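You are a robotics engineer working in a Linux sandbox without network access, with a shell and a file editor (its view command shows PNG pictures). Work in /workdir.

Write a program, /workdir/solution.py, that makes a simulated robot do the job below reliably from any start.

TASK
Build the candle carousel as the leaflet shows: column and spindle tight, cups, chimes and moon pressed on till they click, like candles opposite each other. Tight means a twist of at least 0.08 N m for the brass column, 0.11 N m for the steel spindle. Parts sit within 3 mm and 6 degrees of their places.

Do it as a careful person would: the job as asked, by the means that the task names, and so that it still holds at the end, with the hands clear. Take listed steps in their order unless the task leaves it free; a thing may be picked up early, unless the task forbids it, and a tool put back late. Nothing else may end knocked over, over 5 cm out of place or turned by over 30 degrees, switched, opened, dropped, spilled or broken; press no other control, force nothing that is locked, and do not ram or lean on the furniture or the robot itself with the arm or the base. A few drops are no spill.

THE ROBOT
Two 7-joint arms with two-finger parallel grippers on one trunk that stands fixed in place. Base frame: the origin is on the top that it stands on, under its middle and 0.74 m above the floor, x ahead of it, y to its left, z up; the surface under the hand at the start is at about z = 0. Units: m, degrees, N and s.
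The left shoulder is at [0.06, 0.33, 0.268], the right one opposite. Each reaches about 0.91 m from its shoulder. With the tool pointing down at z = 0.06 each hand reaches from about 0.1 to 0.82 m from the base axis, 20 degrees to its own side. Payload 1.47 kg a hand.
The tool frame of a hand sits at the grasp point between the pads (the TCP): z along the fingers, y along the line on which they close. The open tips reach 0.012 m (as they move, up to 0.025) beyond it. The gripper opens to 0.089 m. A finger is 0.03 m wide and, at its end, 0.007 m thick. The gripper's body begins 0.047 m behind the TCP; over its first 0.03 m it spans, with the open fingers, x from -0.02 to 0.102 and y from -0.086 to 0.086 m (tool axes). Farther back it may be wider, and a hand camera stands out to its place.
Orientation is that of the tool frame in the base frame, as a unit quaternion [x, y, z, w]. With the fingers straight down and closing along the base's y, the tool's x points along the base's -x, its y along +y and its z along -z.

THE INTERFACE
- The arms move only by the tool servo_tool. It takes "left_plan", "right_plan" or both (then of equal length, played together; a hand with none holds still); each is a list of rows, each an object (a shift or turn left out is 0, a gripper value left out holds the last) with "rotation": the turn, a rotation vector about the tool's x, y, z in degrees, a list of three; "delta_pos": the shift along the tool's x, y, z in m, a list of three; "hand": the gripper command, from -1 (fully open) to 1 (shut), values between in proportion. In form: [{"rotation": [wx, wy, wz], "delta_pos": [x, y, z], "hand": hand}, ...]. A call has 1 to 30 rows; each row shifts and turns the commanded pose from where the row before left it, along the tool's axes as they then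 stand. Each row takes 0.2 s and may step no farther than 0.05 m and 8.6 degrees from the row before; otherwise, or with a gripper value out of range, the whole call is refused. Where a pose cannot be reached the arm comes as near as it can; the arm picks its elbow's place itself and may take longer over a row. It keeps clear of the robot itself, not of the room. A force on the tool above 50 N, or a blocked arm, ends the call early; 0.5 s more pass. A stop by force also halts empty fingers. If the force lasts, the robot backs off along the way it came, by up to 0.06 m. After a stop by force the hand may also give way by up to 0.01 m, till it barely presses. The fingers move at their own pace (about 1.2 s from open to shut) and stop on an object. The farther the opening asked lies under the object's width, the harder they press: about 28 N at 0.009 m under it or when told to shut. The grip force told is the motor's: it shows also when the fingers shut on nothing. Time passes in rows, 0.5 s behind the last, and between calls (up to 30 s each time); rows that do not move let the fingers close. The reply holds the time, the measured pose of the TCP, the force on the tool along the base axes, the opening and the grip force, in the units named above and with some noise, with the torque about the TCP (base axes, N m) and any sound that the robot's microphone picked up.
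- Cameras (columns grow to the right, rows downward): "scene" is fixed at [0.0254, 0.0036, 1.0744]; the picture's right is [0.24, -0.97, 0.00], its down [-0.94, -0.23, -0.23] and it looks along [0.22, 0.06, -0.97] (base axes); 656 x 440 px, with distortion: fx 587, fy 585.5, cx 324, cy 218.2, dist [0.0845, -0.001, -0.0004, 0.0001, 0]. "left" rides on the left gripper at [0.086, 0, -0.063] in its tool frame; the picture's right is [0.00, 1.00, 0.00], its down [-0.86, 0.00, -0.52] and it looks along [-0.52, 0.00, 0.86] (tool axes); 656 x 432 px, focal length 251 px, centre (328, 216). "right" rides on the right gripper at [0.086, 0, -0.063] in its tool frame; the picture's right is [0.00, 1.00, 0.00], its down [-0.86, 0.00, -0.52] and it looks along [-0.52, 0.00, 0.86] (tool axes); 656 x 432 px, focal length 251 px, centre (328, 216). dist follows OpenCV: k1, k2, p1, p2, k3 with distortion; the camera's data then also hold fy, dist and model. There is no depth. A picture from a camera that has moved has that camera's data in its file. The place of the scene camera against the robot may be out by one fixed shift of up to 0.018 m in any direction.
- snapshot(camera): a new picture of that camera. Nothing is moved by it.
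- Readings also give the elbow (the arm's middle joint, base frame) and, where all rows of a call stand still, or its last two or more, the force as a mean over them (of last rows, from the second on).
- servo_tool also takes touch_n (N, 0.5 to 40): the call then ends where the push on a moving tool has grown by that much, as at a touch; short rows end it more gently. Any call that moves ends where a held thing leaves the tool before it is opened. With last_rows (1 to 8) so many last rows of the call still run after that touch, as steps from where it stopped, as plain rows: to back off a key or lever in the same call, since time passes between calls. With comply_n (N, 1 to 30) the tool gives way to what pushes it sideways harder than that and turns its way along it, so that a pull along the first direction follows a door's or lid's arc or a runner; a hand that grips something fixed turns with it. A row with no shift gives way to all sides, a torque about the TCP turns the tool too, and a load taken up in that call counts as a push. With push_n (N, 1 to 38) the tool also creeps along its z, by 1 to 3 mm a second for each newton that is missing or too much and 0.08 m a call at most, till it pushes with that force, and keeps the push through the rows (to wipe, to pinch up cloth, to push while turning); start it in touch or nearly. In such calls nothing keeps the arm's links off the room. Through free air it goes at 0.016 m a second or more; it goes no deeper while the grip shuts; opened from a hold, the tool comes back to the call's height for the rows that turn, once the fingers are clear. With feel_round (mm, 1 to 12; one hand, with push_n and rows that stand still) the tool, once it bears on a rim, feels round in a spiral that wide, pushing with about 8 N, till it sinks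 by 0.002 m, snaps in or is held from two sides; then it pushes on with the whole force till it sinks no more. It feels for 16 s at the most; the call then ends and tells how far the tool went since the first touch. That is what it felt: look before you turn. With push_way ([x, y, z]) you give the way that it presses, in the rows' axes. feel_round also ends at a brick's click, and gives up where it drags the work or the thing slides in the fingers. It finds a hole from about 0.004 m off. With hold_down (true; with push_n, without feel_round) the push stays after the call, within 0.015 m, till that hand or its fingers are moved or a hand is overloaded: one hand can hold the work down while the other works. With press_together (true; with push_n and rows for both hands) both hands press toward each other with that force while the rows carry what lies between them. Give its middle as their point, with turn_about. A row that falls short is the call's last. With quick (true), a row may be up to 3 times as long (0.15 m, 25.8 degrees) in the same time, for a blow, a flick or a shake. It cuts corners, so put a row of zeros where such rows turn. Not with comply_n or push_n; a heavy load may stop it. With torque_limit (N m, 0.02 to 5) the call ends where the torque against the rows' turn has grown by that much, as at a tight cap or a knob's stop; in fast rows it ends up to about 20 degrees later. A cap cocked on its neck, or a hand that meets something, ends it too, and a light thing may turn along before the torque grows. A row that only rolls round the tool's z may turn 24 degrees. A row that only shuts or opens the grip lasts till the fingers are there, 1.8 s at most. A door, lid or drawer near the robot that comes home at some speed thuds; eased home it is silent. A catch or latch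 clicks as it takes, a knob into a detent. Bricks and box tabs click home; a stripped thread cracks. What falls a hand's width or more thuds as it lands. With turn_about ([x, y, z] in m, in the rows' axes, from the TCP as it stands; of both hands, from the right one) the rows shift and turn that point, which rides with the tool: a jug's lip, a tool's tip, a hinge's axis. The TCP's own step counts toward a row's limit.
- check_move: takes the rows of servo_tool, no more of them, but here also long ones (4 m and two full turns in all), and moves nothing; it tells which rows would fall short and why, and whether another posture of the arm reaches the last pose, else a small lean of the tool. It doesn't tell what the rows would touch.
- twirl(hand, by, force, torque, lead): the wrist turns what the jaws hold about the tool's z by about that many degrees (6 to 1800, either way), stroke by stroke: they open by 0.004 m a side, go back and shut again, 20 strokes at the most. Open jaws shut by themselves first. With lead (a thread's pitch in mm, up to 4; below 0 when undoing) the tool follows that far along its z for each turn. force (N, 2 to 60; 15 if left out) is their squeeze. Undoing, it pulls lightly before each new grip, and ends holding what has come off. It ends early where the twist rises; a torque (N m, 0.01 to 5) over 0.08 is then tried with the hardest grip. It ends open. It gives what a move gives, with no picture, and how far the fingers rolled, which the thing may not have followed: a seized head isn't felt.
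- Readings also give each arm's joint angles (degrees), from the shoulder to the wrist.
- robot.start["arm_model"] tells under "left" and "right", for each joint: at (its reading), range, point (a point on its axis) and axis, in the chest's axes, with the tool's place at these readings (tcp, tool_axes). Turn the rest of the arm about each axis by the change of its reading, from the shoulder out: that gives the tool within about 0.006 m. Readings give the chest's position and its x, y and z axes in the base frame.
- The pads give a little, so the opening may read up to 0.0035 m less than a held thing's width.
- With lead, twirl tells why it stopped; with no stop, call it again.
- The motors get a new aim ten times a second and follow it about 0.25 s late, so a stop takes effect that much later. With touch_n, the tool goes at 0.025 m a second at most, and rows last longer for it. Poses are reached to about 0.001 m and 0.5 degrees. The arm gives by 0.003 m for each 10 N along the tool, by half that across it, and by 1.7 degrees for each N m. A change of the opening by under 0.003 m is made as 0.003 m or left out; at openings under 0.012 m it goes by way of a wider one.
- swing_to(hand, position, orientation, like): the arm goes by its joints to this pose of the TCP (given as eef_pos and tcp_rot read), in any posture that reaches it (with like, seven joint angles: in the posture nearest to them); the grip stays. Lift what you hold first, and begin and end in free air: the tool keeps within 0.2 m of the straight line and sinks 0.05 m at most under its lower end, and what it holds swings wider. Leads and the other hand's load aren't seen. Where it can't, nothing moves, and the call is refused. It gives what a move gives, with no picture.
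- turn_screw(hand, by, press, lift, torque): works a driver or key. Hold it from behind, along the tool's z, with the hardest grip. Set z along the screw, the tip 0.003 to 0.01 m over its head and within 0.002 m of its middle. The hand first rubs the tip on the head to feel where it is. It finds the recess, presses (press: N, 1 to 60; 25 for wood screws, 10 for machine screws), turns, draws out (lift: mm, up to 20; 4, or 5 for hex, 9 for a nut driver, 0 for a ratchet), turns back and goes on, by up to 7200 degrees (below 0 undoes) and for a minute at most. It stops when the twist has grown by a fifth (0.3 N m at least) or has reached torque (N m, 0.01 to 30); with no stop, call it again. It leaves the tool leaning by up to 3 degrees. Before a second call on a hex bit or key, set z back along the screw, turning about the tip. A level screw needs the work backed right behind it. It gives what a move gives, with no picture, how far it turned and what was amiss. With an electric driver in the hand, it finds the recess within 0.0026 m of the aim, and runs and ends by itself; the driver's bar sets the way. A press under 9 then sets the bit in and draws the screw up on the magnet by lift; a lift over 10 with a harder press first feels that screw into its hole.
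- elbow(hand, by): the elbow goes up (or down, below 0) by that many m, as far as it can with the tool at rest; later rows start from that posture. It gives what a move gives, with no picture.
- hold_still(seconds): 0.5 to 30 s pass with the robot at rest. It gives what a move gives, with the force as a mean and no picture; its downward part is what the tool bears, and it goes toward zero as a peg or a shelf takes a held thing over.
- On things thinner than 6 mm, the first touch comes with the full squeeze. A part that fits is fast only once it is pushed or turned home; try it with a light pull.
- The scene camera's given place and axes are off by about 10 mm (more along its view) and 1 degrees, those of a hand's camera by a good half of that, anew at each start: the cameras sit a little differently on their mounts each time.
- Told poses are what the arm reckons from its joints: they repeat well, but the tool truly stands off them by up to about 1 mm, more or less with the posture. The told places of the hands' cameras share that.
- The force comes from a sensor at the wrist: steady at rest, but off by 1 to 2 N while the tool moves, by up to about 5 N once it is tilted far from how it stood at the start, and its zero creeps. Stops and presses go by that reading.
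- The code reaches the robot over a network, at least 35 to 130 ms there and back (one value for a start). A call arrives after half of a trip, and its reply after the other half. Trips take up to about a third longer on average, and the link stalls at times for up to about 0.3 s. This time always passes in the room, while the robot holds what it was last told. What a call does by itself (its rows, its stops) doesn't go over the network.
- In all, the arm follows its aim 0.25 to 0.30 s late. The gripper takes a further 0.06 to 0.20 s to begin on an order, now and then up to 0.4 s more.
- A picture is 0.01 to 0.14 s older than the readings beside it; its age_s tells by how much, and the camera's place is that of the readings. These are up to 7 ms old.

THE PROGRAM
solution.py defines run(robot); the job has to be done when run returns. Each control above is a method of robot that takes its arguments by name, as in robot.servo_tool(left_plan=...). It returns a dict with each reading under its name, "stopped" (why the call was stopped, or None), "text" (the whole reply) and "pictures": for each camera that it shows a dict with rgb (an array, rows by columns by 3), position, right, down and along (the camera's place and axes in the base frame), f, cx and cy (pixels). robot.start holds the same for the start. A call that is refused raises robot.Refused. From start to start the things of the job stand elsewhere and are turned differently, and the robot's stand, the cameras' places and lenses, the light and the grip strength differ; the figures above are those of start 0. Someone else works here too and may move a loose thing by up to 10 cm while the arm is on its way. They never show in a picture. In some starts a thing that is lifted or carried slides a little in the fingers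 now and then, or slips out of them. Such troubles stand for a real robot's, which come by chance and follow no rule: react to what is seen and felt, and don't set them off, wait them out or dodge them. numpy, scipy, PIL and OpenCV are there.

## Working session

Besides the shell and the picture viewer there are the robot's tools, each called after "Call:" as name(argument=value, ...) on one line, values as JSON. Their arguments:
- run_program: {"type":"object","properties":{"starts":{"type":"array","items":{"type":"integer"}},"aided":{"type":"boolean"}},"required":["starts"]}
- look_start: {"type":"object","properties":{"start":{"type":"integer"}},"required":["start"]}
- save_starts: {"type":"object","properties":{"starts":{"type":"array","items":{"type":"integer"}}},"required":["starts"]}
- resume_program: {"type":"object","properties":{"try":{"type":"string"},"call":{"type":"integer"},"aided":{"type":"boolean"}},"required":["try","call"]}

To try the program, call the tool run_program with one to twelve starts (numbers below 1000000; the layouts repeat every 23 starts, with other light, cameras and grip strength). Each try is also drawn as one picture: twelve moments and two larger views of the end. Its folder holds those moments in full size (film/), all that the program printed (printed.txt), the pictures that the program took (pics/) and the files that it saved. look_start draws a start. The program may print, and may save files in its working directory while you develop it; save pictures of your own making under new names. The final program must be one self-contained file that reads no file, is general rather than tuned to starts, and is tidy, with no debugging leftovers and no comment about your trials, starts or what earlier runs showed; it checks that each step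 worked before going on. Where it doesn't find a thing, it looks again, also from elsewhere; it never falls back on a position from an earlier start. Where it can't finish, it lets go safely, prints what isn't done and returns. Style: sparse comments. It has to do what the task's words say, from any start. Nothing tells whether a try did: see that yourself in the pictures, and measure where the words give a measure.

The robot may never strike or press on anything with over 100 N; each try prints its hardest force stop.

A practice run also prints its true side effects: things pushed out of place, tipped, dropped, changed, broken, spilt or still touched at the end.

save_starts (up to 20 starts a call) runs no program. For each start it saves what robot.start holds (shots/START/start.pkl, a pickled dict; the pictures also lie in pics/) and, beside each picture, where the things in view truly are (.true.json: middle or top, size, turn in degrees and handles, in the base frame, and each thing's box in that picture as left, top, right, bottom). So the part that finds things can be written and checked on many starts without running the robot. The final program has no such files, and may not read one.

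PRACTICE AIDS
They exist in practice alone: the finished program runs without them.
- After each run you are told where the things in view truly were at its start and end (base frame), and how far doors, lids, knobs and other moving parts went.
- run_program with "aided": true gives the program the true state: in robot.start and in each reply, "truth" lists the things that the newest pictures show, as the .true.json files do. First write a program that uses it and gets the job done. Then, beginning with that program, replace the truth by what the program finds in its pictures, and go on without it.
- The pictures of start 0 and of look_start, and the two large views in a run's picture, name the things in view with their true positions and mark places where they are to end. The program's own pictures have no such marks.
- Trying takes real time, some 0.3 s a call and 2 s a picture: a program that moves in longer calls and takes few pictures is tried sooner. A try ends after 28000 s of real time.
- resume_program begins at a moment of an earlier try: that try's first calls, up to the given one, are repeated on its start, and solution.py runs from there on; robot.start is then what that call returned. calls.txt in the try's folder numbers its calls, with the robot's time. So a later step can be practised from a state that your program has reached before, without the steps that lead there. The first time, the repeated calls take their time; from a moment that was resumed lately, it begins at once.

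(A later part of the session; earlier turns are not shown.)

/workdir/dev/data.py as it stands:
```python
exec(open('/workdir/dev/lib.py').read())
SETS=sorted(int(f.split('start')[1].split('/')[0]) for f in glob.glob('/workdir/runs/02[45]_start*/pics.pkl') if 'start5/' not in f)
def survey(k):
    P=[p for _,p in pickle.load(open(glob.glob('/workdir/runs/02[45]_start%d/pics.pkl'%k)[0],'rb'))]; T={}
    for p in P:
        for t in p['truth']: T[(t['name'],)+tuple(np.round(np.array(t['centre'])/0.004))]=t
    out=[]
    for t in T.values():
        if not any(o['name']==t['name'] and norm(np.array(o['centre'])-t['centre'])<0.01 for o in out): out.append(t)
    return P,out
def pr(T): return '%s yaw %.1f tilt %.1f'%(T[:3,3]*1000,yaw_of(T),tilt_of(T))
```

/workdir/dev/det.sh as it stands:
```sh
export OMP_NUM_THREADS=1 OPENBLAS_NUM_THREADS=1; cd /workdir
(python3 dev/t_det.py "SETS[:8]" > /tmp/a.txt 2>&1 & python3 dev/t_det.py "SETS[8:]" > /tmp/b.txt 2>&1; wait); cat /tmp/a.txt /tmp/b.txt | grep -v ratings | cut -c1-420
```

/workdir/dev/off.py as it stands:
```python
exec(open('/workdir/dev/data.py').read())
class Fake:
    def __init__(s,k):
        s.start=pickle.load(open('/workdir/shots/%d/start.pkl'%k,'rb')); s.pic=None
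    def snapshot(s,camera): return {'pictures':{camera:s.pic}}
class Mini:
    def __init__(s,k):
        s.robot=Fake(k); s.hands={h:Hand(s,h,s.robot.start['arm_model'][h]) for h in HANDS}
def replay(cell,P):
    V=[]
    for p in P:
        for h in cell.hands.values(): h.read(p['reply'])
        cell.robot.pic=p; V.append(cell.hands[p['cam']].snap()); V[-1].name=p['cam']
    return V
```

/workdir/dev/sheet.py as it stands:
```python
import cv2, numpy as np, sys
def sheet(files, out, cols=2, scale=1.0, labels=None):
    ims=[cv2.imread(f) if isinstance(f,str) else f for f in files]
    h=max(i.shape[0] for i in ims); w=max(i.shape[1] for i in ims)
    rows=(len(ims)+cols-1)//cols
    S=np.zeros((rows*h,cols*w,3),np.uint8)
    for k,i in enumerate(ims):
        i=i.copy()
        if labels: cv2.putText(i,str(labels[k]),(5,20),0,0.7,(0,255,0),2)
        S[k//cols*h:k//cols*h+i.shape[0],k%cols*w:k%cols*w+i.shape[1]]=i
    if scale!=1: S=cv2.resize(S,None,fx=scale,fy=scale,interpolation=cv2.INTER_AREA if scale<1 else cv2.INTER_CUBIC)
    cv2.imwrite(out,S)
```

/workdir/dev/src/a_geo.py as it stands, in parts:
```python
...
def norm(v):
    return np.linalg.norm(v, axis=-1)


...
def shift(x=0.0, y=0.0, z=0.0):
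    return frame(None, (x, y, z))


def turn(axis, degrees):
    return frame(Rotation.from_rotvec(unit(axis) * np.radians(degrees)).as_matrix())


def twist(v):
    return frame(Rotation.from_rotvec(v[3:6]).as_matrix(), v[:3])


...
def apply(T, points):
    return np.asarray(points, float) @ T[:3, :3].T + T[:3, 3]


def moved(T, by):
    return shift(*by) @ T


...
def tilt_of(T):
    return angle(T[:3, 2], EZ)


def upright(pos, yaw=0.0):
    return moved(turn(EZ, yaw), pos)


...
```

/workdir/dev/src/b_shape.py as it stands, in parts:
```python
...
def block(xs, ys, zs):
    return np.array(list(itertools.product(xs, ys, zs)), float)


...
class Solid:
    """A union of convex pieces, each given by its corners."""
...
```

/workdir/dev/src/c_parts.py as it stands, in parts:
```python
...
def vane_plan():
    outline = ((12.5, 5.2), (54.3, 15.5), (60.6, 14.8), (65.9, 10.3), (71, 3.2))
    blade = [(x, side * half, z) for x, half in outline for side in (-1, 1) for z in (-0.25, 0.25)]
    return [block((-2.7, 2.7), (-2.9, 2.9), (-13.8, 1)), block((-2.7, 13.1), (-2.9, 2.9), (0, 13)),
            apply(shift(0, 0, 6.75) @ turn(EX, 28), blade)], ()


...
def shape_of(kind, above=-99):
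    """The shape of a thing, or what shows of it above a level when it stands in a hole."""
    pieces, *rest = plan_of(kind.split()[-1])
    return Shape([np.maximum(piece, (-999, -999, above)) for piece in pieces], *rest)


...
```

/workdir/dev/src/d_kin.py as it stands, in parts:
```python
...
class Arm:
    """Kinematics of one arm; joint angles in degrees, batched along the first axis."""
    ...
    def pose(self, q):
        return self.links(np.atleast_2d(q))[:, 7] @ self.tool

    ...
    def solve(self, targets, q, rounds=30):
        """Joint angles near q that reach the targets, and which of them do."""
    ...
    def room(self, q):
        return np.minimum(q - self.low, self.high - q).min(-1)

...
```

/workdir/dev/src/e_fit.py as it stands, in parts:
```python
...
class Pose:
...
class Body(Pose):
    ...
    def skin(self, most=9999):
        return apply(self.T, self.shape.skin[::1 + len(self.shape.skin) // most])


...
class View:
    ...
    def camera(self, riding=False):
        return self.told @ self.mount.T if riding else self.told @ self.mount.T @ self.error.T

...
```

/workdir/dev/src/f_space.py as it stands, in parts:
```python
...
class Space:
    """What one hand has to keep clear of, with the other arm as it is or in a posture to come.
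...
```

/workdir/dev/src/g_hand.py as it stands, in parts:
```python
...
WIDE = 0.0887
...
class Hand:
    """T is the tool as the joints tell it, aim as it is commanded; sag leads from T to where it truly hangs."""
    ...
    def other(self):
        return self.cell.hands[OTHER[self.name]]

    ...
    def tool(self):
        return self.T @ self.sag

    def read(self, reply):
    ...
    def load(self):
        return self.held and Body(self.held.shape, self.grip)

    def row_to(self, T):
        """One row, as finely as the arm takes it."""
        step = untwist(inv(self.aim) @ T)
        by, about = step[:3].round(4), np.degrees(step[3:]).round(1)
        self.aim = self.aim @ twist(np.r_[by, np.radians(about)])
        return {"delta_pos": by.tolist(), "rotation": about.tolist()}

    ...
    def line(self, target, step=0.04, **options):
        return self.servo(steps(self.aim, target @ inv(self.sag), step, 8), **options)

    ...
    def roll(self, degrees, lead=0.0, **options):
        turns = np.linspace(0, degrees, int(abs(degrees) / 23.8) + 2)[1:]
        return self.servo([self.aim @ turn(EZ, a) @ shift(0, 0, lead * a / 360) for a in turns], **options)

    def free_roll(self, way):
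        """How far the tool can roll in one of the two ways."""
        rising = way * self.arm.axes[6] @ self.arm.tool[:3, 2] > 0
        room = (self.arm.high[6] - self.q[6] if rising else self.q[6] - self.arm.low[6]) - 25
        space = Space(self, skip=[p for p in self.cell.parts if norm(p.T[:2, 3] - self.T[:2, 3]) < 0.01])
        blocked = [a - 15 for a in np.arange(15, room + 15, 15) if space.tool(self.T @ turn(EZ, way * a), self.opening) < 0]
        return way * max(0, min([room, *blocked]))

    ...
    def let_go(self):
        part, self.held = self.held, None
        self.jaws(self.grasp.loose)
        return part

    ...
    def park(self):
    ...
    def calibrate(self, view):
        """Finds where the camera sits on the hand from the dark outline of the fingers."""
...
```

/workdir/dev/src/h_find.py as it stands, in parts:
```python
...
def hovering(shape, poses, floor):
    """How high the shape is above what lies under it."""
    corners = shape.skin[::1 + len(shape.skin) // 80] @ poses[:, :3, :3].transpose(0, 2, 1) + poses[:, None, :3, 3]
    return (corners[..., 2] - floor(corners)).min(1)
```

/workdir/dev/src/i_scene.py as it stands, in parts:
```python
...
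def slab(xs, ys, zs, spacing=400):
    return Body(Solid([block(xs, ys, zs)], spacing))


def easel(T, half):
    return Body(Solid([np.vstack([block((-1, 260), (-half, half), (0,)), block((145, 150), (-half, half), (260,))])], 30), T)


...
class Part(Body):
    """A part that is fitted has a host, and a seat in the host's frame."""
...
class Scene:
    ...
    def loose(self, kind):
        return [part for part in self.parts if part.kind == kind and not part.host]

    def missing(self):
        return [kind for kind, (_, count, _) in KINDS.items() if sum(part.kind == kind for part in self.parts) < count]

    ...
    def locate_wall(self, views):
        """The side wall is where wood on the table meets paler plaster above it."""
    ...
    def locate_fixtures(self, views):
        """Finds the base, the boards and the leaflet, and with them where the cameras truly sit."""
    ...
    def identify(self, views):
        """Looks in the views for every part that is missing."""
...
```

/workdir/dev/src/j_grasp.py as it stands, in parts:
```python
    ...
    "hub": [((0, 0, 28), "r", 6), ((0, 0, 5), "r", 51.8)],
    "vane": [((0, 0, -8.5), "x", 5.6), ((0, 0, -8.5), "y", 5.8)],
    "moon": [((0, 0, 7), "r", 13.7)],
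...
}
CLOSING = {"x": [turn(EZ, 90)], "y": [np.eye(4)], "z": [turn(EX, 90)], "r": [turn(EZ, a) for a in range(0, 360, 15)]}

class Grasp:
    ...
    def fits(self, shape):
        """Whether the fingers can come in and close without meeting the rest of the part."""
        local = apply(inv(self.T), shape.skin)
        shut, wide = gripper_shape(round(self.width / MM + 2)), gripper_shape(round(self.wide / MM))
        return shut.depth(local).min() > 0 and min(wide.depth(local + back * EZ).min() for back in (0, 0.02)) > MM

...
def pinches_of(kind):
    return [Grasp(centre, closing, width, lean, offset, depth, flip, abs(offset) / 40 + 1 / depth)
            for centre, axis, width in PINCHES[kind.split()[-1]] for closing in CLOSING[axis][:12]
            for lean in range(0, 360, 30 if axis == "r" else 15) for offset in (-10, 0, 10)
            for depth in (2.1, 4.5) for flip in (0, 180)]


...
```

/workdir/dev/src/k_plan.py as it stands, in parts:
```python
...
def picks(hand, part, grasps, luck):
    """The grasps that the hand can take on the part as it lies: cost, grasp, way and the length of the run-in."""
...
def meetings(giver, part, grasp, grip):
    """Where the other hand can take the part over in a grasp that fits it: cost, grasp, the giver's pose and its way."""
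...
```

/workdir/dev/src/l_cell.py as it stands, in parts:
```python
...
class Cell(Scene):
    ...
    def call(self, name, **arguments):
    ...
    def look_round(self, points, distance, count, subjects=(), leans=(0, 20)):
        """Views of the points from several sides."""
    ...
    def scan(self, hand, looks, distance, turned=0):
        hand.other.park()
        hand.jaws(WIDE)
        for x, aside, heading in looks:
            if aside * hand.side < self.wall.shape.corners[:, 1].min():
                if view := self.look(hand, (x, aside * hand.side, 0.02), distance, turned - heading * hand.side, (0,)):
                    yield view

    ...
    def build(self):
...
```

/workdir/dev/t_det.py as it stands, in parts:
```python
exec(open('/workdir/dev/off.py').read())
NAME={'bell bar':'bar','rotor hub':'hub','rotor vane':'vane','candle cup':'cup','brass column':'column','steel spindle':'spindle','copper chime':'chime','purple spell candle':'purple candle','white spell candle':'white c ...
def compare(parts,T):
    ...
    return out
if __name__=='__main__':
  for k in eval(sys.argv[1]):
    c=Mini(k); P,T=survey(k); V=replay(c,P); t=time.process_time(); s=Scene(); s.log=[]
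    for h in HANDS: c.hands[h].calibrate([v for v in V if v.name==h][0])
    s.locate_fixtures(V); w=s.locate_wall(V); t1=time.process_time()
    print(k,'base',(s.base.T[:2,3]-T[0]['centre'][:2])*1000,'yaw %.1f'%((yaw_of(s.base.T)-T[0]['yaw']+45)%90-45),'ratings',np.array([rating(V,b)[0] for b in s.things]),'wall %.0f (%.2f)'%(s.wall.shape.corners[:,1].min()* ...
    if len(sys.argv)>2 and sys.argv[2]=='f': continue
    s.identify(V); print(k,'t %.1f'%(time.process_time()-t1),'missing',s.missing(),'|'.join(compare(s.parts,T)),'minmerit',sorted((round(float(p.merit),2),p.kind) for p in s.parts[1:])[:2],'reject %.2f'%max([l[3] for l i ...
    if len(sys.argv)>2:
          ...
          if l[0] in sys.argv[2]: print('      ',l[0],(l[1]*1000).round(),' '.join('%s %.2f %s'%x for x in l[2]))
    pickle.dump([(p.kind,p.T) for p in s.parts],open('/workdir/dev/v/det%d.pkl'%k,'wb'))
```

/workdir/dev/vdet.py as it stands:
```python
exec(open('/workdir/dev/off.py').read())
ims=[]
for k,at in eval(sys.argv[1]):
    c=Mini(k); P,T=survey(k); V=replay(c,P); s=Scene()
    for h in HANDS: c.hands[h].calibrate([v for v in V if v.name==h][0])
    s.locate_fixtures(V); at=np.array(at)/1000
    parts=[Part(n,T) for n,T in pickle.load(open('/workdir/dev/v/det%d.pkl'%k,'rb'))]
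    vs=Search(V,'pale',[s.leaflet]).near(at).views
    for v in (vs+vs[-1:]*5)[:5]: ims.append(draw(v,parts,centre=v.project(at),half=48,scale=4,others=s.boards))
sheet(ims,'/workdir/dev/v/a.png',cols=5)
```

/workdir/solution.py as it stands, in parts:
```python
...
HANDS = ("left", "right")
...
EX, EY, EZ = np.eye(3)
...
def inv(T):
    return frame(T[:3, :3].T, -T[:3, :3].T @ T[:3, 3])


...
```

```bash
                    if plan := cheapest(options(hand), tries):
                        self.pick(hand, part, views, *plan[1:])
                        if options is direct:
                            return hand
                        self.hand_over(hand)
                        return hand.other
        raise Trouble(f"the {kind} lies where it can't be grasped")

    def set_down(self, hand):
        """Lays what the hand holds on a free spot."""
        space, load, part = Space(hand), hand.load(), hand.held
        attitude = frame(hand.T[:3, :3])
        erect = aligning(part.T[:3, 2], EZ) @ attitude
        attitude = erect if erect[2, 2] < -0.7 else aligning(hand.T[:3, 2], -EZ) @ attitude
        others = np.vstack([other.skin(200) for other in self.parts if other is not part])
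        spots = [np.array([x, y * hand.side, 0]) for y in (0.2, 0.14, 0.27, 0.34) for x in (0.33, 0.26, 0.4, 0.19)]
        for spot in sorted(spots, key=lambda spot: -min(0.08, norm((others - spot)[:, :2]).min())):
            under = self.floor(spot + circle(0.035, 0, n=8))
            corners = np.vstack([apply(attitude @ load.T, load.shape.corners), apply(attitude, hand.gripper().shape.corners)])
            T = moved(attitude, spot + (under.max() + 0.006 - corners[:, 2].min()) * EZ)
            way = np.ptp(under) == 0 and space.way([T], hand.grasp.wide, load)
            if way and hand.travel(way):
                hand.line(T, step=0.02)
                hand.move(-0.03 * EZ, step=0.002, touch_n=3)
                hand.let_go()
                part.merit = 0
                return hand.withdraw()
        raise Trouble(f"there is no place to lay the {part.kind} down")

    # ------------------------------------------------------------ fitting

    def bring(self, hand):
        """Carries the part over a seat, and gives the host, the seat and a view of them."""
        part = hand.held
        for _ in range(4):
            plan = cheapest(seatings(hand, part, hand.grasp, hand.grip), 5)
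            if not plan:
                raise Trouble(f"the {part.kind} can't be fitted in this grip")
            _, host, seat, way = plan
            planned = host.T @ seat @ inv(hand.grip)
            hand.follow(way)
            view = hand.snap()
            if not self.check_carousel([view]):
                self.set_down(hand)
                self.find_carousel()
                raise Trouble("the carousel wasn't where it had been")
            if host.kind == "hub":
                self.face_hub(host, [view])
            self.measure(hand, [view], host)
            view.screens.append(Body(part.shape, part.T))
            distance, turned = apart(planned, host.T @ seat @ inv(hand.grip))
            if distance < 0.006 and turned < 9:
                return host, seat, view
            self.settle()
        raise Trouble("the carousel doesn't stand still")

    def insert(self, hand, host, seat, offsets):
        """Lowers the part at each of the offsets until it is home, or on its thread; tells whether it is."""
        joint, goal = JOINTS[hand.held.kind], host.T @ seat @ inv(hand.grip)
        up, left = (host.T @ seat)[:3, 2], joint.clear * MM
        for offset in offsets:
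            T = moved(goal, offset)
            hand.line(moved(T, (left + 0.003) * up), step=0.005, rest=2)
            zero, self.clicked = hand.force, False
            hand.line(moved(T, -0.002 * up), step=0.0015, touch_n=4)
            left = (hand.tool[:3, 3] - goal[:3, 3]) @ up
            if not joint.torque and (joint.click or MM < left < joint.mouth * MM):
                hand.shove(T, 10, zero)
                left = (hand.tool[:3, 3] - goal[:3, 3]) @ up
            if left < joint.mouth * MM and joint.click:
                hand.shove(T, 40, zero)
                if not self.clicked:
                    raise Trouble(f"the {hand.held.kind} didn't click")
            if self.clicked or left < (joint.mouth if joint.torque else 1.8) * MM:
                return True
            hand.move(0.003 * up, step=0.003)
        hand.line(moved(goal, (joint.clear + 6) * MM * up), step=0.005)
        return False

    def screw(self, hand, part, axis):
        """Turns the part home stroke by stroke, until the wrist feels well over the twist that is asked for."""
        grasp, needed = hand.grasp, JOINTS[part.kind].torque
        hand.let_go()
        hand.line(moved(pointing(yaw_of(hand.T @ inv(DOWN))), (*axis, hand.tool[2, 3])), step=0.004)
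        for _ in range(20):
            hand.roll(hand.free_roll(-1), rest=2)
            zero = hand.moment[2]
            hand.jaws(0)
            if abs(hand.opening - grasp.width) > 0.003:
                break
            stroke = hand.free_roll(1)
            hand.roll(stroke - 20, 0.0008, rest=2, torque_limit=0.09)
            twists = [hand.moment[2] - zero]
            while len(twists) < 14 and max(twists) < needed + 0.08 and (len(twists) < 3 or max(twists[-3:]) > 0.045):
                hand.roll(3, rest=2)
                twists.append(hand.moment[2] - zero)
            hand.jaws(grasp.wide)
            if max(twists) > needed + 0.04 and np.median(twists[-3:]) > 0.06:
                return
        hand.jaws(grasp.wide)
        raise Trouble(f"the {part.kind} didn't get tight")

    def sits(self, part, views):
        """Whether the views show a part in its seat."""
        seen, host = Part(part.kind, part.T), Part(part.host.kind, part.host.T)
        others = self.solids(part, part.host)
        fit([(view, body) for view in views for body in (seen, host)],
            {seen: seen.doubt(2.5, 3, 4), host: self.host_doubt(host), **view_doubts(views[1:], 1.2)}, others, (5, 3, 2, 1.5))
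        miss = inv(part.seat) @ inv(host.T) @ seen.T
        merit = rating(views, seen, [*others, host])[0]
        if merit < 0.4 or norm(miss[:3, 3]) > 0.0025 or tilt_of(miss) > 6 or part.kind == "bar" and abs(yaw_of(miss)) > 4:
            return False
        part.T = part.host.T @ inv(host.T) @ seen.T
        self.keep_turn(part)
        self.settle()
        return True

    def place(self, hand):
        part, watcher, joint = hand.held, hand.other, JOINTS[hand.held.kind]
        watcher.park()
        host, seat, high = self.bring(hand)
        hand.line(moved(host.T @ seat @ inv(hand.grip), (joint.clear + 6) * MM * EZ), step=0.025)
        mouth = apply(host.T @ seat, lathe((0.006, joint.clear * MM), (0.006, joint.clear * MM + 0.012), n=6))
        eyes = [apply(hand.T, hand.camera[:3, 3])]
        for offsets in (PECKS[:4], PECKS[[0, 4, 5, 6, 7]], PECKS[[0, 8, 9, 10, 11, 12]], PECKS[:6]):
            watched = self.look(watcher, mouth, 0.17, -90 * watcher.side, (40, 25, 55), eyes[:1] + eyes[1:][-1:], [part, host])
            views = [hand.snap()] + [watched] * bool(watched)
            eyes += [view.eye() for view in views[1:]]
            if self.measure(hand, views, host, [high]) < 0.3:
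                raise Trouble(f"the {part.kind} isn't in the hand as it was")
            if self.insert(hand, host, seat, offsets):
                break
        else:
            raise Trouble(f"the {part.kind} didn't go in")
        views = []
        if joint.torque:
            watcher.park()
            self.screw(hand, part, (host.T @ seat)[:2, 3])
        else:
            hand.let_go()
            views = [watcher.snap()] * bool(watched)
            watcher.park()
        self.attach(part, host, seat)
        hand.move(0.02 * EZ, step=0.008)
        hand.withdraw()
        if not self.sits(part, [hand.snap(), *views]):
            self.recheck(part)

    def recheck(self, part):
        """Takes a closer look at a part that should be in its seat; if it isn't, it counts as loose again."""
        views = self.look_round(part.skin(24), 0.19, 3, [part], (30, 10, 45))
        self.check_carousel(views)
        for hub in self.fitted("hub"):
            self.face_hub(hub, views)
            self.keep_turn(hub)
            self.settle()
        if not self.sits(part, views):
            part.host = None
            raise Trouble(f"the {part.kind} isn't in its seat")

    def recover(self):
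        for hand in self.hands.values():
            if not hand.held:
                hand.park()
        for hand in self.hands.values():
            if hand.held:
                hand.withdraw()
                self.set_down(hand)
                hand.park()

    def build(self):
        self.survey()
        while self.unfitted():
            kind = self.unfitted()[0]
            try:
                if self.failures:
                    self.recover()
                    self.search()
                self.place(self.fetch(kind))
                self.failures = 0
            except Trouble as trouble:
                self.failures += 1
                if self.failures > 7:
                    raise
                print(f"{kind}: {trouble}; trying again")


def run(robot):
    cell = Cell(robot)
    try:
        cell.build()
    except Trouble as trouble:
        print(f"Giving up: {trouble}. Not fitted: {', '.join(cell.unfitted())}.")
    try:
        cell.recover()
    except Trouble as trouble:
        print(f"The hands could not be cleared: {trouble}.")
E
python3 - <<'E'
p='/workdir/dev/src/l_cell.py'; s=open(p).read()
s=s.replace('''        self.hands = {name: Hand''','''        self.last_seen = None
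        self.hands = {name: Hand''')
s=s.replace('''            first = self.last_seen if self.last_seen is not None else EY * (1 if self.missing()[0] in LEFT_KINDS else -1)
''','''            fellows = [part.middle() for part in self.parts if part.kind in self.missing() and not part.host]
            first = self.last_seen if self.last_seen is not None else fellows[0] if fellows else EY
''').replace("        best.inspected = True\n","")
s=s.replace("tilt_of(p.T) / 90 - p.T[1, 3] * np.sign(-p.T[1, 3]) + self.luck()","tilt_of(p.T) / 90 + abs(p.T[1, 3]) + self.luck()")
open(p,'w').write(s)
E
cat shots/0/pics/*scene.true.json | head -c 900; python3 -c "
import pickle;s=pickle.load(open('/workdir/shots/0/start.pkl','rb'));print(s.keys())"; grep -h "snapshot" -A3 runs/025_start4/calls.txt | head -5; python3 - <<'E'
import pickle
P=pickle.load(open('/workdir/runs/025_start4/pics.pkl','rb')); print(P[0][1].keys(), P[0][1]['truth'][1])
E
```

```text
{"time_s": 0.0, "things": [{"name": "carousel base", "centre": [0.259, 0.071, 0.013], "size": [0.156, 0.156, 0.025], "yaw": -34.0, "tilt": 0, "foot_top_z": [0.0, 0.025], "box": [278, 174, 362, 256]}, {"name": "purple spell candle", "centre": [0.205, 0.416, 0.054], "size": [0.013, 0.013, 0.1], "yaw": -90.0, "tilt": 0, "foot_top_z": [0.004, 0.104], "box": [111, 186, 135, 204]}, {"name": "white spell candle", "centre": [0.275, 0.416, 0.054], "size": [0.013, 0.013, 0.1], "yaw": -90.0, "tilt": 0, "foot_top_z": [0.004, 0.104], "box": [123, 148, 145, 169]}, {"name": "purple spell candle", "centre": [0.345, 0.416, 0.054], "size": [0.013, 0.013, 0.1], "yaw": -90.0, "tilt": 0, "foot_top_z": [0.004, 0.104], "box": [134, 111, 156, 135]}, {"name": "white spell candle", "centre": [0.415, 0.416, 0.054], "size": [0.013, 0.013, 0.1], "yaw": -90.0, "tilt":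 0, "foot_top_z": [0.004, 0.104], "box": [145, 75,dict_keys(['stopped', 'text', 'time', 'left_eef_pos', 'left_tcp_rot', 'left_contact_force', 'left_moment', 'left_opening', 'left_gripper_force', 'left_joint angles', 'left_elbow', 'right_eef_pos', 'right_tcp_rot', 'right_contact_force', 'right_moment', 'right_opening', 'right_gripper_force', 'right_joint angles', 'right_elbow', 'chest position', 'chest axes', 'pictures', 'arm_model'])
3 3.3 s snapshot
4 9.4 s swing_to
5 9.4 s snapshot
6 10.7 s swing_to
7 10.7 s snapshot
dict_keys(['position', 'right', 'down', 'along', 'f', 'cx', 'cy', 'age_s', 'rgb', 'reply', 'cam', 'truth']) {'name': 'purple spell candle', 'centre': [0.345, 0.416, 0.054], 'size': [0.013, 0.013, 0.1], 'yaw': -90.0, 'tilt': 0, 'foot_top_z': [0.004, 0.104]}
```

```bash
cd /workdir && python3 - <<'E'
p='dev/off.py'; s=open(p).read()
s=s.replace("def replay(","    def call(s,name,**k): return s.robot.snapshot(**k)\ndef replay(")
open(p,'w').write(s)
p='dev/t_det.py'; s=open(p).read()
i=s.index("if __name__")
s=s[:i]+'''if __name__=='__main__':
  for k in eval(sys.argv[1]):
    c=Mini(k); P,T=survey(k); V=replay(c,P); t=time.process_time(); s=Scene()
    for h in HANDS: c.hands[h].calibrate([v for v in V if v.name==h][0])
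    ok=s.locate_fixtures(V); s.locate_wall(V); t1=time.process_time()
    s.identify(V); print(k,ok,'base',(s.base.T[:2,3]-T[0]['centre'][:2])*1000,'t %.1f'%(time.process_time()-t1),'missing',s.missing(),'|'.join(compare(s.parts,T)),'minmerit',sorted((round(float(p.merit),2),p.kind) for p in s.parts[1:])[:2])
    pickle.dump(([(p.kind,p.T) for p in s.parts],[b.T for b in s.boards],s.leaflet.T,s.wall.shape.corners[:,1].min()),open('/workdir/dev/v/det%d.pkl'%k,'wb'))
'''
open(p,'w').write(s)
E
cat > dev/mock.py <<'E'
exec(open('/workdir/dev/lib.py').read())
class Refused(Exception): pass
class Bot:
    Refused=Refused
    def __init__(s,k):
        s.start=pickle.load(open('/workdir/shots/%d/start.pkl'%k,'rb')); s.t=0; s.n=0
        s.arm={h:Arm(s.start['arm_model'][h],shift(*s.start['chest position'])) for h in HANDS}
        s.q={h:np.array(s.start[h+'_joint angles'],float) for h in HANDS}; s.o={h:WIDE for h in HANDS}; s.aim={h:s.arm[h].pose(s.q[h])[0] for h in HANDS}; s.width=0
    def reply(s):
        r={'stopped':None}; s.n+=1
        for h in HANDS:
            T=s.arm[h].pose(s.q[h])[0]
            r.update({h+'_joint angles':s.q[h],h+'_opening':s.o[h],h+'_tcp_rot':Rotation.from_matrix(T[:3,:3]).as_quat(),h+'_eef_pos':T[:3,3],h+'_moment':np.zeros(3),h+'_contact_force':np.zeros(3)})
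        return r
    def swing_to(s,hand,position,like,orientation):
        s.t+=0.8+np.abs(s.q[hand]-like).max()/45; s.q[hand]=np.array(like); s.aim[hand]=s.arm[hand].pose(s.q[hand])[0]; return s.reply()
    def snapshot(s,camera): s.t+=0.8; return s.reply()
    def servo_tool(s,left_plan=None,right_plan=None,**k):
        h='left' if left_plan else 'right'; s.t+=0.5
        for row in left_plan or right_plan:
            s.t+=0.2
            if 'hand' in row: s.o[h]=max((1-row['hand'])/2*WIDE,s.width if row['hand']==1 else 0); s.t+=1
            s.aim[h]=s.aim[h]@twist(np.r_[row.get('delta_pos',[0,0,0]),np.radians(row.get('rotation',[0,0,0]))])
            q,ok=s.arm[h].solve(s.aim[h],s.q[h][None]); s.q[h]=q[0]
            if not ok[0] or s.arm[h].room(q[0])<0: print('   !! unreachable',h,q[0])
        return s.reply()
class V:
    def __init__(s,h): s.e=apply(h.T,h.camera[:3,3]); s.error=Pose(); s.screens=[]
    def eye(s): return s.e
def _snap(h): h.cell.call('snapshot',camera=h.name); return V(h)
Hand.snap=_snap
fit=lambda *a,**k:None
rating=lambda *a,**k:(0.8,1)
_close=Hand.close_on
def close_on(h,part,g): h.cell.robot.width=g.width; _close(h,part,g)
Hand.close_on=close_on
VERB=len(sys.argv)>2
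class M(Cell):
    def survey(s):
        parts,boards,leaf,wall=pickle.load(open('/workdir/dev/v/det%d.pkl'%s.k,'rb'))
        if VERB or 1:
            n=[len(list(s.scan(h,SURVEY,0.27))) for h in (s.hands['right'],s.hands['left'])]; s.out=['survey%s'%n]
        s.wall=slab((-900,900),(wall*1000,1000),(0,1500)); s.leaflet=easel(leaf,213); s.clutter=[]
        s.boards=[Body(Solid([block((-145, 145), (-120, 120), (0, 18))], 12),T) for T in boards]
        s.parts=[Part(k,T) for k,T in parts]; s.base=s.parts[0]
        for kind in s.missing():
            if kind=='spindle': s.parts.append(Part(kind,moved(s.loose('column')[0].T,(0.07,0,0))))
            elif kind=='vane': s.parts.append(Part(kind,upright((0.018,-0.204,0.003),40)@turn(EX,90)))
            else: s.parts.append(Part(kind,upright((0.407,0.434,0.004))))
    def inspect(s,part):
        views=s.look_round(part.skin(24),0.12+part.shape.radius,2,[part])
        if len(views)<2: s.out.append('views%d'%len(views))
        return part,views
    def look(s,hand,*a,**k):
        v=super().look(hand,*a,**k)
        if v is None and s.base: s.out.append('nolook(%s)'%hand.name[0])
        return v
    def hand_over(s,g):
        super().hand_over(g); s.out.append('HO')
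        if VERB: print('   handover',g.other.held.T[:3,3],g.grasp.family,g.other.grasp.family)
    def insert(s,hand,host,seat,offsets):
        hand.line(host.T@seat@inv(hand.grip)); sp=Space(hand,[hand.held]).tool(hand.T,hand.grasp.loose)
        s.out.append('%s/%s'%(hand.held.kind[:3],hand.name[0])+('(%.1f)'%(sp*1000) if sp<0.001 else ''))
        if VERB: print(hand.held.kind,hand.name,hand.grasp.family,'q',hand.q.round(),'spare %.1f'%(sp*1000),'t %.0f cpu %.0f'%(s.robot.t,time.process_time()))
        return True
    def screw(s,hand,part,axis):
        hand.let_go(); hand.roll(hand.free_roll(-1)); a=hand.free_roll(1); s.out.append('roll%.0f'%a); hand.roll(a)
    def set_down(s,hand):
        super().set_down(hand)
for k in eval(sys.argv[1]):
    c=M(Bot(k)); c.k=k; t=time.process_time()
    try: c.build()
    except Trouble as e: print('GAVE UP',e)
    print(k,' '.join(c.out),'| t %.0f calls %d cpu %.0f'%(c.robot.t,c.robot.n,time.process_time()-t))
E
bash dev/det.sh | cut -c1-260; export OMP_NUM_THREADS=1; python3 dev/mock.py "[0]" v
```

```text
0 True base [-0.21 -0.24] t 24.1 missing [] extra spindle [270. 261.  48.] tilt 1 m0.57 minmerit [(0.57, 'spindle'), (0.62, 'vane')]
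1 True base [-0.25 -0.08] t 20.5 missing []  minmerit [(0.61, 'vane'), (0.64, 'moon')]
2 True base [ 0.3  -0.82] t 10.3 missing []  minmerit [(0.67, 'spindle'), (0.7, 'white candle')]
3 True base [0.14 0.11] t 23.7 missing ['spindle']  minmerit [(0.69, 'vane'), (0.7, 'moon')]
4 True base [-0.13 -0.07] t 24.4 missing []  minmerit [(0.62, 'vane'), (0.64, 'spindle')]
6 True base [-0.22 -0.  ] t 31.4 missing ['spindle']  minmerit [(0.59, 'vane'), (0.67, 'moon')]
7 True base [-0.15  0.36] t 32.5 missing [] extra spindle [270. 261.  47.] tilt 1 m0.53 minmerit [(0.53, 'spindle'), (0.58, 'vane')]
10 True base [0.42 0.71] t 11.2 missing []  minmerit [(0.68, 'spindle'), (0.68, 'white candle')]
13 True base [-0.19  0.11] t 22.8 missing [] MISS white candle [465. 216.  54.]|extra white candle [ 456. -526.   11.] tilt 86 m0.56 minmerit [(0.56, 'white candle'), (0.59, 'vane')]
14 True base [0.14 0.21] t 13.9 missing []  minmerit [(0.63, 'spindle'), (0.64, 'white candle')]
16 True base [-0.39 -0.04] t 24.0 missing ['white candle'] MISS white candle [407. 434.  54.] minmerit [(0.7, 'spindle'), (0.71, 'vane')]
17 True base [-0.31 -0.11] t 11.2 missing []  minmerit [(0.67, 'vane'), (0.71, 'white candle')]
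19 True base [0.04 0.04] t 21.9 missing [] vane d[0.1 3.5 4.7] tilt 152/16 m0.43 minmerit [(0.43, 'vane'), (0.62, 'moon')]
20 True base [-0.18 -0.14] t 10.8 missing []  minmerit [(0.69, 'vane'), (0.73, 'moon')]
22 True base [-0.36 -0.44] t 21.1 missing []  minmerit [(0.67, 'spindle'), (0.75, 'cup')]
column left ((0, 0, 62), 0, 0, 180) q [  68.  -14.  -16.  157.   -6.   37. -126.] spare 25.0 t 111 cpu 2
bar right ((0, 0, 7.5), 0, 0, 0) q [ 64.   5.  -0. 131.   0.  44.   7.] spare 3.9 t 170 cpu 3
spindle left ((0, 0, 29), 0, 0, 180) q [ 13. -27.  40. 152.  22.  52.   1.] spare 9.3 t 217 cpu 4
chime right ((0, 0, 22), 0, 0, 0) q [ 64.  -4.  -0. 138.   0.  46.  -7.] spare 6.6 t 275 cpu 12
chime right ((0, 0, 22), 0, 0, 0) q [ 40.  11.  24. 121.  -6.  50.  41.] spare 7.0 t 317 cpu 13
cup left ((0, 0, 21), 0, 5, 180) q [ 56.   3.   0. 147.   0.  30.  22.] spare 3.0 t 361 cpu 14
cup left ((0, 0, 21), 0, 5, 180) q [ 29.  -0.  15. 151.   0.  29.  10.] spare 2.9 t 410 cpu 16
cup left ((0, 0, 21), 0, 5, 180) q [-14. -42.  73. 164.  58.  48. 153.] spare 2.9 t 453 cpu 17
cup left ((0, 0, 21), 0, 5, 180) q [  90.  -12.  -30.  163.  -13.   29. -142.] spare 2.9 t 497 cpu 18
purple candle left ((0, 0, 83), 0, 0, 180) q [ 26.  -9.  31. 144.   7.  44.  17.] spare 8.6 t 543 cpu 20
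purple candle left ((0, 0, 83), 0, 0, 180) q [  73.  -34.  -28.  163.  -20.   50. -151.] spare 8.6 t 593 cpu 21
white candle left ((0, 0, 83), 0, 0, 0) q [ 30. -13.  14. 149.   4.  44.   7.] spare 8.7 t 641 cpu 23
white candle left ((0, 0, 83), 0, 0, 0) q [  88.  -26.  -27.  158.  -16.   46. -124.] spare 7.1 t 687 cpu 24
hub right ((0, 0, 28), 0, 0, 0) q [ 64.  -3.  -0. 124.   0.  59.   7.] spare 5.6 t 742 cpu 27
vane right ((5, 0, 9), -27, 2.9, 0) q [ 69.   5.   4. 115. -25.  75. -51.] spare 1.8 t 786 cpu 28
vane right ((5, 0, 9), -27, 2.9, 0) q [ 55.   5.  -2. 116.  25.  74.  53.] spare 1.8 t 834 cpu 29
vane right ((5, 0, 9), -27, 2.9, 180) q [ 76. -12.  -8. 140. -34.  36.  66.] spare -0.2 t 886 cpu 30
vane: the vane lies where it can't be grasped; trying again
vane: the vane lies where it can't be grasped; trying again
vane: the vane lies where it can't be grasped; trying again
vane: the vane lies where it can't be grasped; trying again
vane: the vane lies where it can't be grasped; trying again
vane: the vane lies where it can't be grasped; trying again
vane: the vane lies where it can't be grasped; trying again
GAVE UP the vane lies where it can't be grasped
0 survey[9, 8] col/l roll289 bar/r spi/l roll281 chi/r chi/r cup/l cup/l cup/l cup/l pur/l pur/l whi/l whi/l hub/r van/r van/r van/r(-0.2) | t 1055 calls 666 cpu 37
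```

```bash
cd /workdir && cat > /tmp/d1.py <<'E'
import sys; sys.argv=['x','[]']
exec(open('/workdir/dev/mock.py').read())
for k in (0,1,4,16,17,19,20):
    c=M(Bot(k)); c.k=k; c.survey(); R=c.hands['right']; R.other.park()
    for p in c.loose('vane'):
        if tilt_of(p.T)>60:
            print(k,p.T[:3,3]*1000,'tilt %.0f'%tilt_of(p.T),'x',p.T[:3,0],'y',p.T[:3,1],'gap %.1f'%(hovering(p.shape,p.T[None],c.floor)[0]*1000),'peg z %.1f'%(apply(p.T,(0,0,-0.0085))[2]*1000))
            sp=Space(R,[p]); G=[g for g in pinches_of('vane') if (p.T@g.T)[2,2]<-0.35]
            A=[g for g in G if min(sp.tool(p.T@g.T,g.width),sp.tool(p.T@g.T,g.wide))>0]; B=[g for g in A if g.fits(p.shape)]
            t=time.time(); P=list(itertools.islice(picks(R,p,pinches_of('vane'),c.luck),60)); print('  ',len(G),len(A),len(B),len(P),'%.1f'%(time.time()-t),[g.family for _,g,_,_ in P[:3]])
            t=time.time(); print('   meet',[len(list(itertools.islice(meetings(R,p,g,inv(g.T)),1))) for _,g,_,_ in P[:12]],'%.1f'%(time.time()-t))
E
OMP_NUM_THREADS=1 python3 /tmp/d1.py
```

```text
0 [  94.24 -164.92    3.44] tilt 85 x [-0.69 -0.7   0.17] y [-0.05 -0.18 -0.98] gap -1.1 peg z 2.7
   108 0 0 0 0.1 []
   meet [] 0.0
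0 [ 479.31 -274.29    3.12] tilt 89 x [-0.39 -0.91  0.15] y [-0.05 -0.14 -0.99] gap -2.1 peg z 3.0
   108 0 0 0 0.1 []
   meet [] 0.0
1 [ 497.81 -394.97    0.7 ] tilt 89 x [-0.95  0.24  0.2 ] y [-0.2   0.03 -0.98] gap -3.0 peg z 0.5
   108 0 0 0 0.1 []
   meet [] 0.0
4 [  49.84 -214.71    4.4 ] tilt 94 x [-0.92  0.35  0.14] y [-0.1   0.12 -0.99] gap -2.7 peg z 5.0
   108 0 0 0 0.1 []
   meet [] 0.0
16 [  25.05 -210.24    2.24] tilt 93 x [0.07 0.98 0.2 ] y [ 0.06  0.2  -0.98] gap -1.7 peg z 2.6
   108 0 0 0 0.0 []
   meet [] 0.0
17 [  70.43 -461.65    2.51] tilt 91 x [ 0.97 -0.08  0.21] y [ 0.21 -0.03 -0.98] gap -1.0 peg z 2.6
   108 0 0 0 0.0 []
   meet [] 0.0
19 [ 497.92 -395.74   17.02] tilt 152 x [ 0.65  0.74 -0.18] y [ 0.73 -0.53  0.44] gap -1.3 peg z 24.5
   216 99 82 60 2.2 [((0, 0, -8.5), 150, 0, 180), ((0, 0, -8.5), 150, 0, 180), ((0, 0, -8.5), 135, 0, 180)]Traceback (most recent call last):
  File "/tmp/d1.py", line 11, in <module>
    t=time.time(); print('   meet',[len(list(itertools.islice(meetings(R,p,g,inv(g.T)),1))) for _,g,_,_ in P[:12]],'%.1f'%(time.time()-t))
                                        ~~~~^^^^^^^^^^^^^^^^^^^^^^^^^^^^^^^^^^^^^^^^^^^^^^
  File "/workdir/dev/src/k_plan.py", line 77, in meetings
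    way = space.way([tool, tool @ shift(0, 0, -0.05)], grasp.wide, load)
  File "/workdir/dev/src/f_space.py", line 128, in way
    paths = self.arm.follow(self.arm.postures(high, self.hand.q), [high, *poses])
  File "/workdir/dev/src/d_kin.py", line 107, in follow
    q, reached = self.solve(T, q, 8)
                 ~~~~~~~~~~^^^^^^^^^
  File "/workdir/dev/src/d_kin.py", line 67, in solve
    if i == rounds or norm(miss).max() < 2e-5:
                      ~~~~~~~~~~~~~~^^
    return umr_maximum(a, axis, None, out, keepdims, initial, where)
ValueError: zero-size array to reduction operation maximum which has no identity
```

```bash
cd /workdir && sed -i "s/for n,T in pickle.load(open('\/workdir\/dev\/v\/det%d.pkl'%k,'rb'))\]/for n,T in pickle.load(open('\/workdir\/dev\/v\/det%d.pkl'%k,'rb'))[0]]/" dev/vdet.py && python3 dev/vdet.py "[(17,(104,-465,10)),(0,(71,-189,10)),(17,(233,-393,14))]" && python3 - <<'E'
exec(open('/workdir/dev/off.py').read())
for k in SETS:
    for n,T in pickle.load(open('/workdir/dev/v/det%d.pkl'%k,'rb'))[0]:
        if n=='vane' and 15<tilt_of(T)<50 and k<17:
            z=[apply(T,p)[:,2].min()*1000 for p in shape_of(n).pieces]; print(k,'up',T[2,:3],'lowest peg/head/blade',np.round(z,1))
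E
```

```text
1 up [-0.1  -0.42  0.9 ] lowest peg/head/blade [ 6.1 17.4 18.4]
1 up [ 0.   -0.49  0.87] lowest peg/head/blade [-0.6 11.4 18.3]
3 up [ 0.01 -0.45  0.89] lowest peg/head/blade [-1.3 11.1 18.2]
4 up [ 0.01 -0.49  0.87] lowest peg/head/blade [-1.6 10.5 17.6]
6 up [-0.1  -0.38  0.92] lowest peg/head/blade [ 5.5 17.2 18. ]
7 up [ 0.02 -0.42  0.91] lowest peg/head/blade [-1.9 10.6 17.7]
10 up [-0.01 -0.45  0.89] lowest peg/head/blade [-0.7 11.5 17.9]
10 up [-0.06 -0.33  0.94] lowest peg/head/blade [-0.2 12.2 14.3]
13 up [ 0.02 -0.49  0.87] lowest peg/head/blade [-1.4 10.6 17.8]
```

View /workdir/dev/v/a.png

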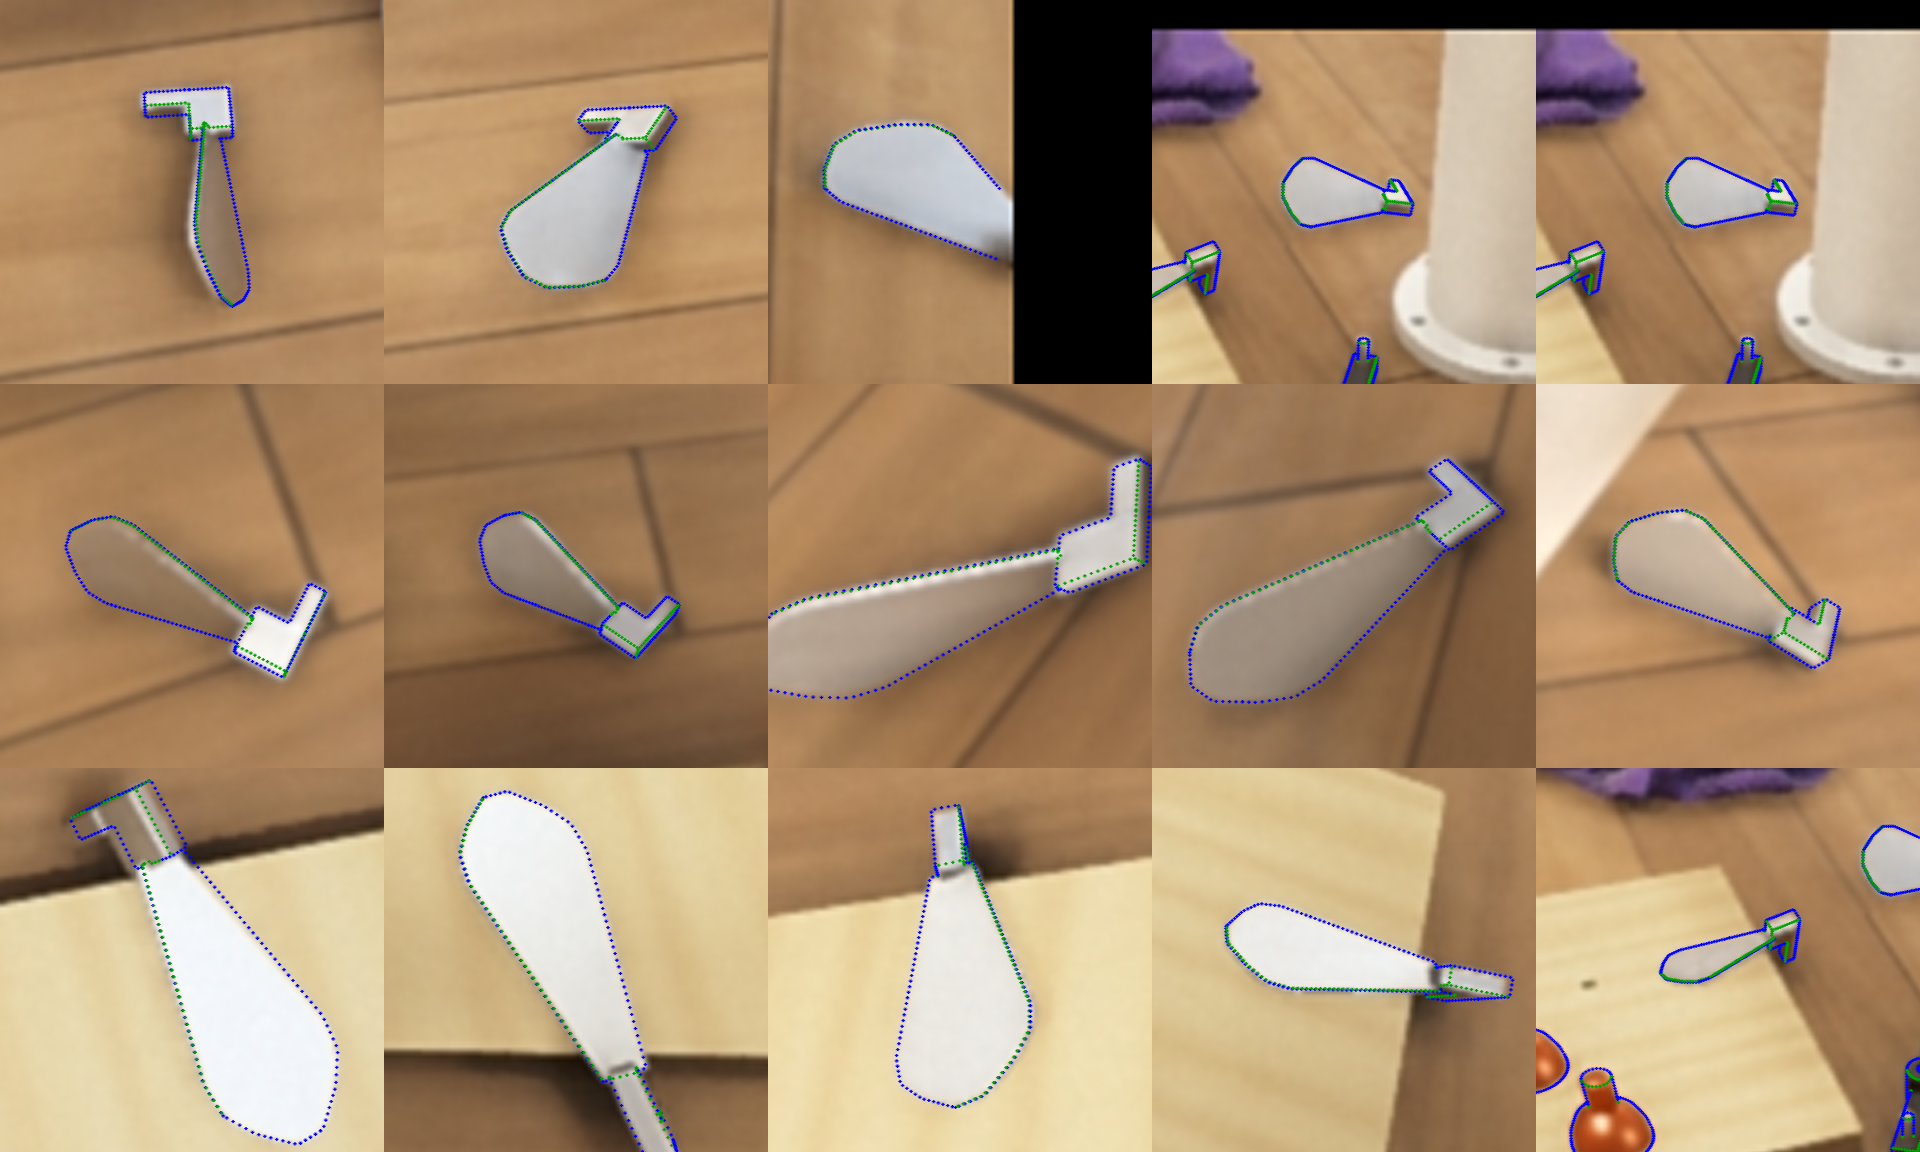

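```bash
cd /workdir && python3 - <<'E'
def rep(a,b):
    global s
    assert a in s,a
    s=s.replace(a,b)
p='dev/src/d_kin.py'; s=open(p).read()
rep("norm(miss).max() < 2e-5","norm(miss).max(initial=0) < 2e-5")
open(p,'w').write(s)
p='dev/src/c_parts.py'; s=open(p).read()
rep("for z in (-0.25, 0.25)]","for z in (-0.6, 0.6)]")
open(p,'w').write(s)
p='dev/src/j_grasp.py'; s=open(p).read()
rep('''"vane": [((0, 0, -8.5), "x", 5.6), ((0, 0, -8.5), "y", 5.8)],''','''"vane": [((46, 0, 6.75), "blade", 1.4), ((0, 0, -8.5), "x", 5.6), ((0, 0, -8.5), "y", 5.8)],''')
rep('''CLOSING = {"x": [turn(EZ, 90)], "y": [np.eye(4)], "z": [turn(EX, 90)], "r": [turn(EZ, a) for a in range(0, 360, 15)]}''',
'''CLOSING = {"x": [turn(EZ, 90)], "y": [np.eye(4)], "z": [turn(EX, 90)], "blade": [turn(EX, 118)],
           "r": [turn(EZ, a) for a in range(0, 360, 15)]}''')
rep("abs(offset) / 40 + 1 / depth)","abs(offset) / 40 + (axis != \"blade\") / depth)")
rep("for depth in (2.1, 4.5) for flip","for depth in ((-3, 2) if axis == \"blade\" else (2.1, 4.5)) for flip")
open(p,'w').write(s)
E
export OMP_NUM_THREADS=1; (python3 dev/mock.py "[0,1,2,3,4,6,7]" > /tmp/a.txt 2>&1 & python3 dev/mock.py "[10,13,14,16,17,19,20,22]" > /tmp/b.txt 2>&1; wait); cat /tmp/a.txt /tmp/b.txt | uniq -c | sed -e 's/cup\/l cup\/l cup\/l cup\/l pur\/l pur\/l whi\/l whi\/l/../' | cut -c1-330
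```

```text
      7 vane: the vane lies where it can't be grasped; trying again
      1 GAVE UP the vane lies where it can't be grasped
      1 0 survey[9, 8] col/l roll289 bar/r spi/l roll281 chi/r chi/r .. hub/r van/r van/r van/r(-0.2) HO van/l(-0.2) | t 1093 calls 699 cpu 36
      7 vane: the vane lies where it can't be grasped; trying again
      1 GAVE UP the vane lies where it can't be grasped
      1 1 survey[9, 8] col/l roll299 bar/r spi/l roll296 chi/r chi/r .. hub/r van/r van/r van/r(-0.2) van/r(-0.2) | t 1068 calls 687 cpu 34
      7 bar: the bar lies where it can't be grasped; trying again
      1 GAVE UP the bar lies where it can't be grasped
      1 2 survey[9, 8] col/l roll289 | t 279 calls 156 cpu 10
      1 white candle: the right hand found no way aside; trying again
     10 vane: the vane lies where it can't be grasped; trying again
      1 GAVE UP the vane lies where it can't be grasped
      1 3 survey[9, 8] col/l roll300 bar/r spi/l roll298 chi/r chi/r .. whi/l hub/r van/r van/r van/r(-0.2) HO van/l(-0.2) | t 1127 calls 712 cpu 35
      7 bar: the bar lies where it can't be grasped; trying again
      1 GAVE UP the bar lies where it can't be grasped
      1 4 survey[9, 8] col/l roll298 | t 287 calls 148 cpu 21
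      7 vane: the vane lies where it can't be grasped; trying again
      1 GAVE UP the vane lies where it can't be grasped
      1 6 survey[9, 8] col/l roll300 bar/r spi/l roll299 chi/r chi/r .. hub/r van/r van/r van/r(-0.2) van/r(-0.2) nolook(r) nolook(l) views1 nolook(r) nolook(l) views0 nolook(r) nolook(l) views0 nolook(r) nolook(l) views0 nolook(r) nolook(l) views0 nolook(r) nolook(l) views0 nolook(r) nolook(l) views0 nolook(r) nolook(l) views0 
      1 7 survey[9, 8] col/l roll289 bar/r spi/l roll294 chi/r chi/r .. hub/r van/r van/r van/r(-0.2) van/r(-0.2) HO van/l(-0.2) HO moo/l | t 1093 calls 725 cpu 30
      7 vane: the vane lies where it can't be grasped; trying again
      1 GAVE UP the vane lies where it can't be grasped
      1 10 survey[9, 8] col/l roll293 bar/r spi/l roll299 chi/r chi/r .. hub/r van/r van/r | t 891 calls 578 cpu 25
      1 bar: the right hand found no way aside; trying again
      7 white candle: the white candle lies where it can't be grasped; trying again
      1 GAVE UP the white candle lies where it can't be grasped
      1 13 survey[9, 8] col/l roll283 HO bar/l(-6.3) bar/r spi/l roll294 chi/r chi/r cup/l cup/l cup/l cup/l pur/l pur/l whi/l | t 898 calls 574 cpu 43
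      7 moon: the moon lies where it can't be grasped; trying again
      1 GAVE UP the moon lies where it can't be grasped
      1 14 survey[9, 8] col/l roll282 bar/l spi/l roll295 chi/r chi/r .. hub/r van/r van/r van/r(-0.2) van/r(-0.2) HO van/l(-0.2) | t 1137 calls 737 cpu 42
      7 spindle: the spindle lies where it can't be grasped; trying again
      1 GAVE UP the spindle lies where it can't be grasped
      1 16 survey[9, 8] col/l roll299 bar/r | t 328 calls 181 cpu 154
      1 17 survey[9, 8] col/l roll286 bar/r spi/l roll298 chi/r chi/r .. hub/r van/r nolook(l) van/r van/r(-0.2) van/r(-0.2) HO van/l(-0.2) HO moo/l | t 1042 calls 700 cpu 29
      1 white candle: the right hand found no way aside; trying again
      7 vane: the left hand found no way aside; trying again
      1 GAVE UP the left hand found no way aside
      1 19 survey[9, 8] col/l roll300 bar/r spi/l roll299 chi/r chi/r cup/l cup/l cup/l cup/l pur/l pur/l whi/l whi/r whi/l hub/r van/r van/r | t 877 calls 581 cpu 62
      7 bar: the bar lies where it can't be grasped; trying again
      1 GAVE UP the bar lies where it can't be grasped
      1 20 survey[9, 8] col/l roll281 | t 315 calls 175 cpu 26
      7 vane: the vane lies where it can't be grasped; trying again
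      1 GAVE UP the vane lies where it can't be grasped
      1 22 survey[9, 8] col/l roll300 bar/r spi/l roll298 chi/r chi/r .. hub/r van/r van/r van/r(-0.2) van/r(-0.2) | t 1047 calls 673 cpu 32
```

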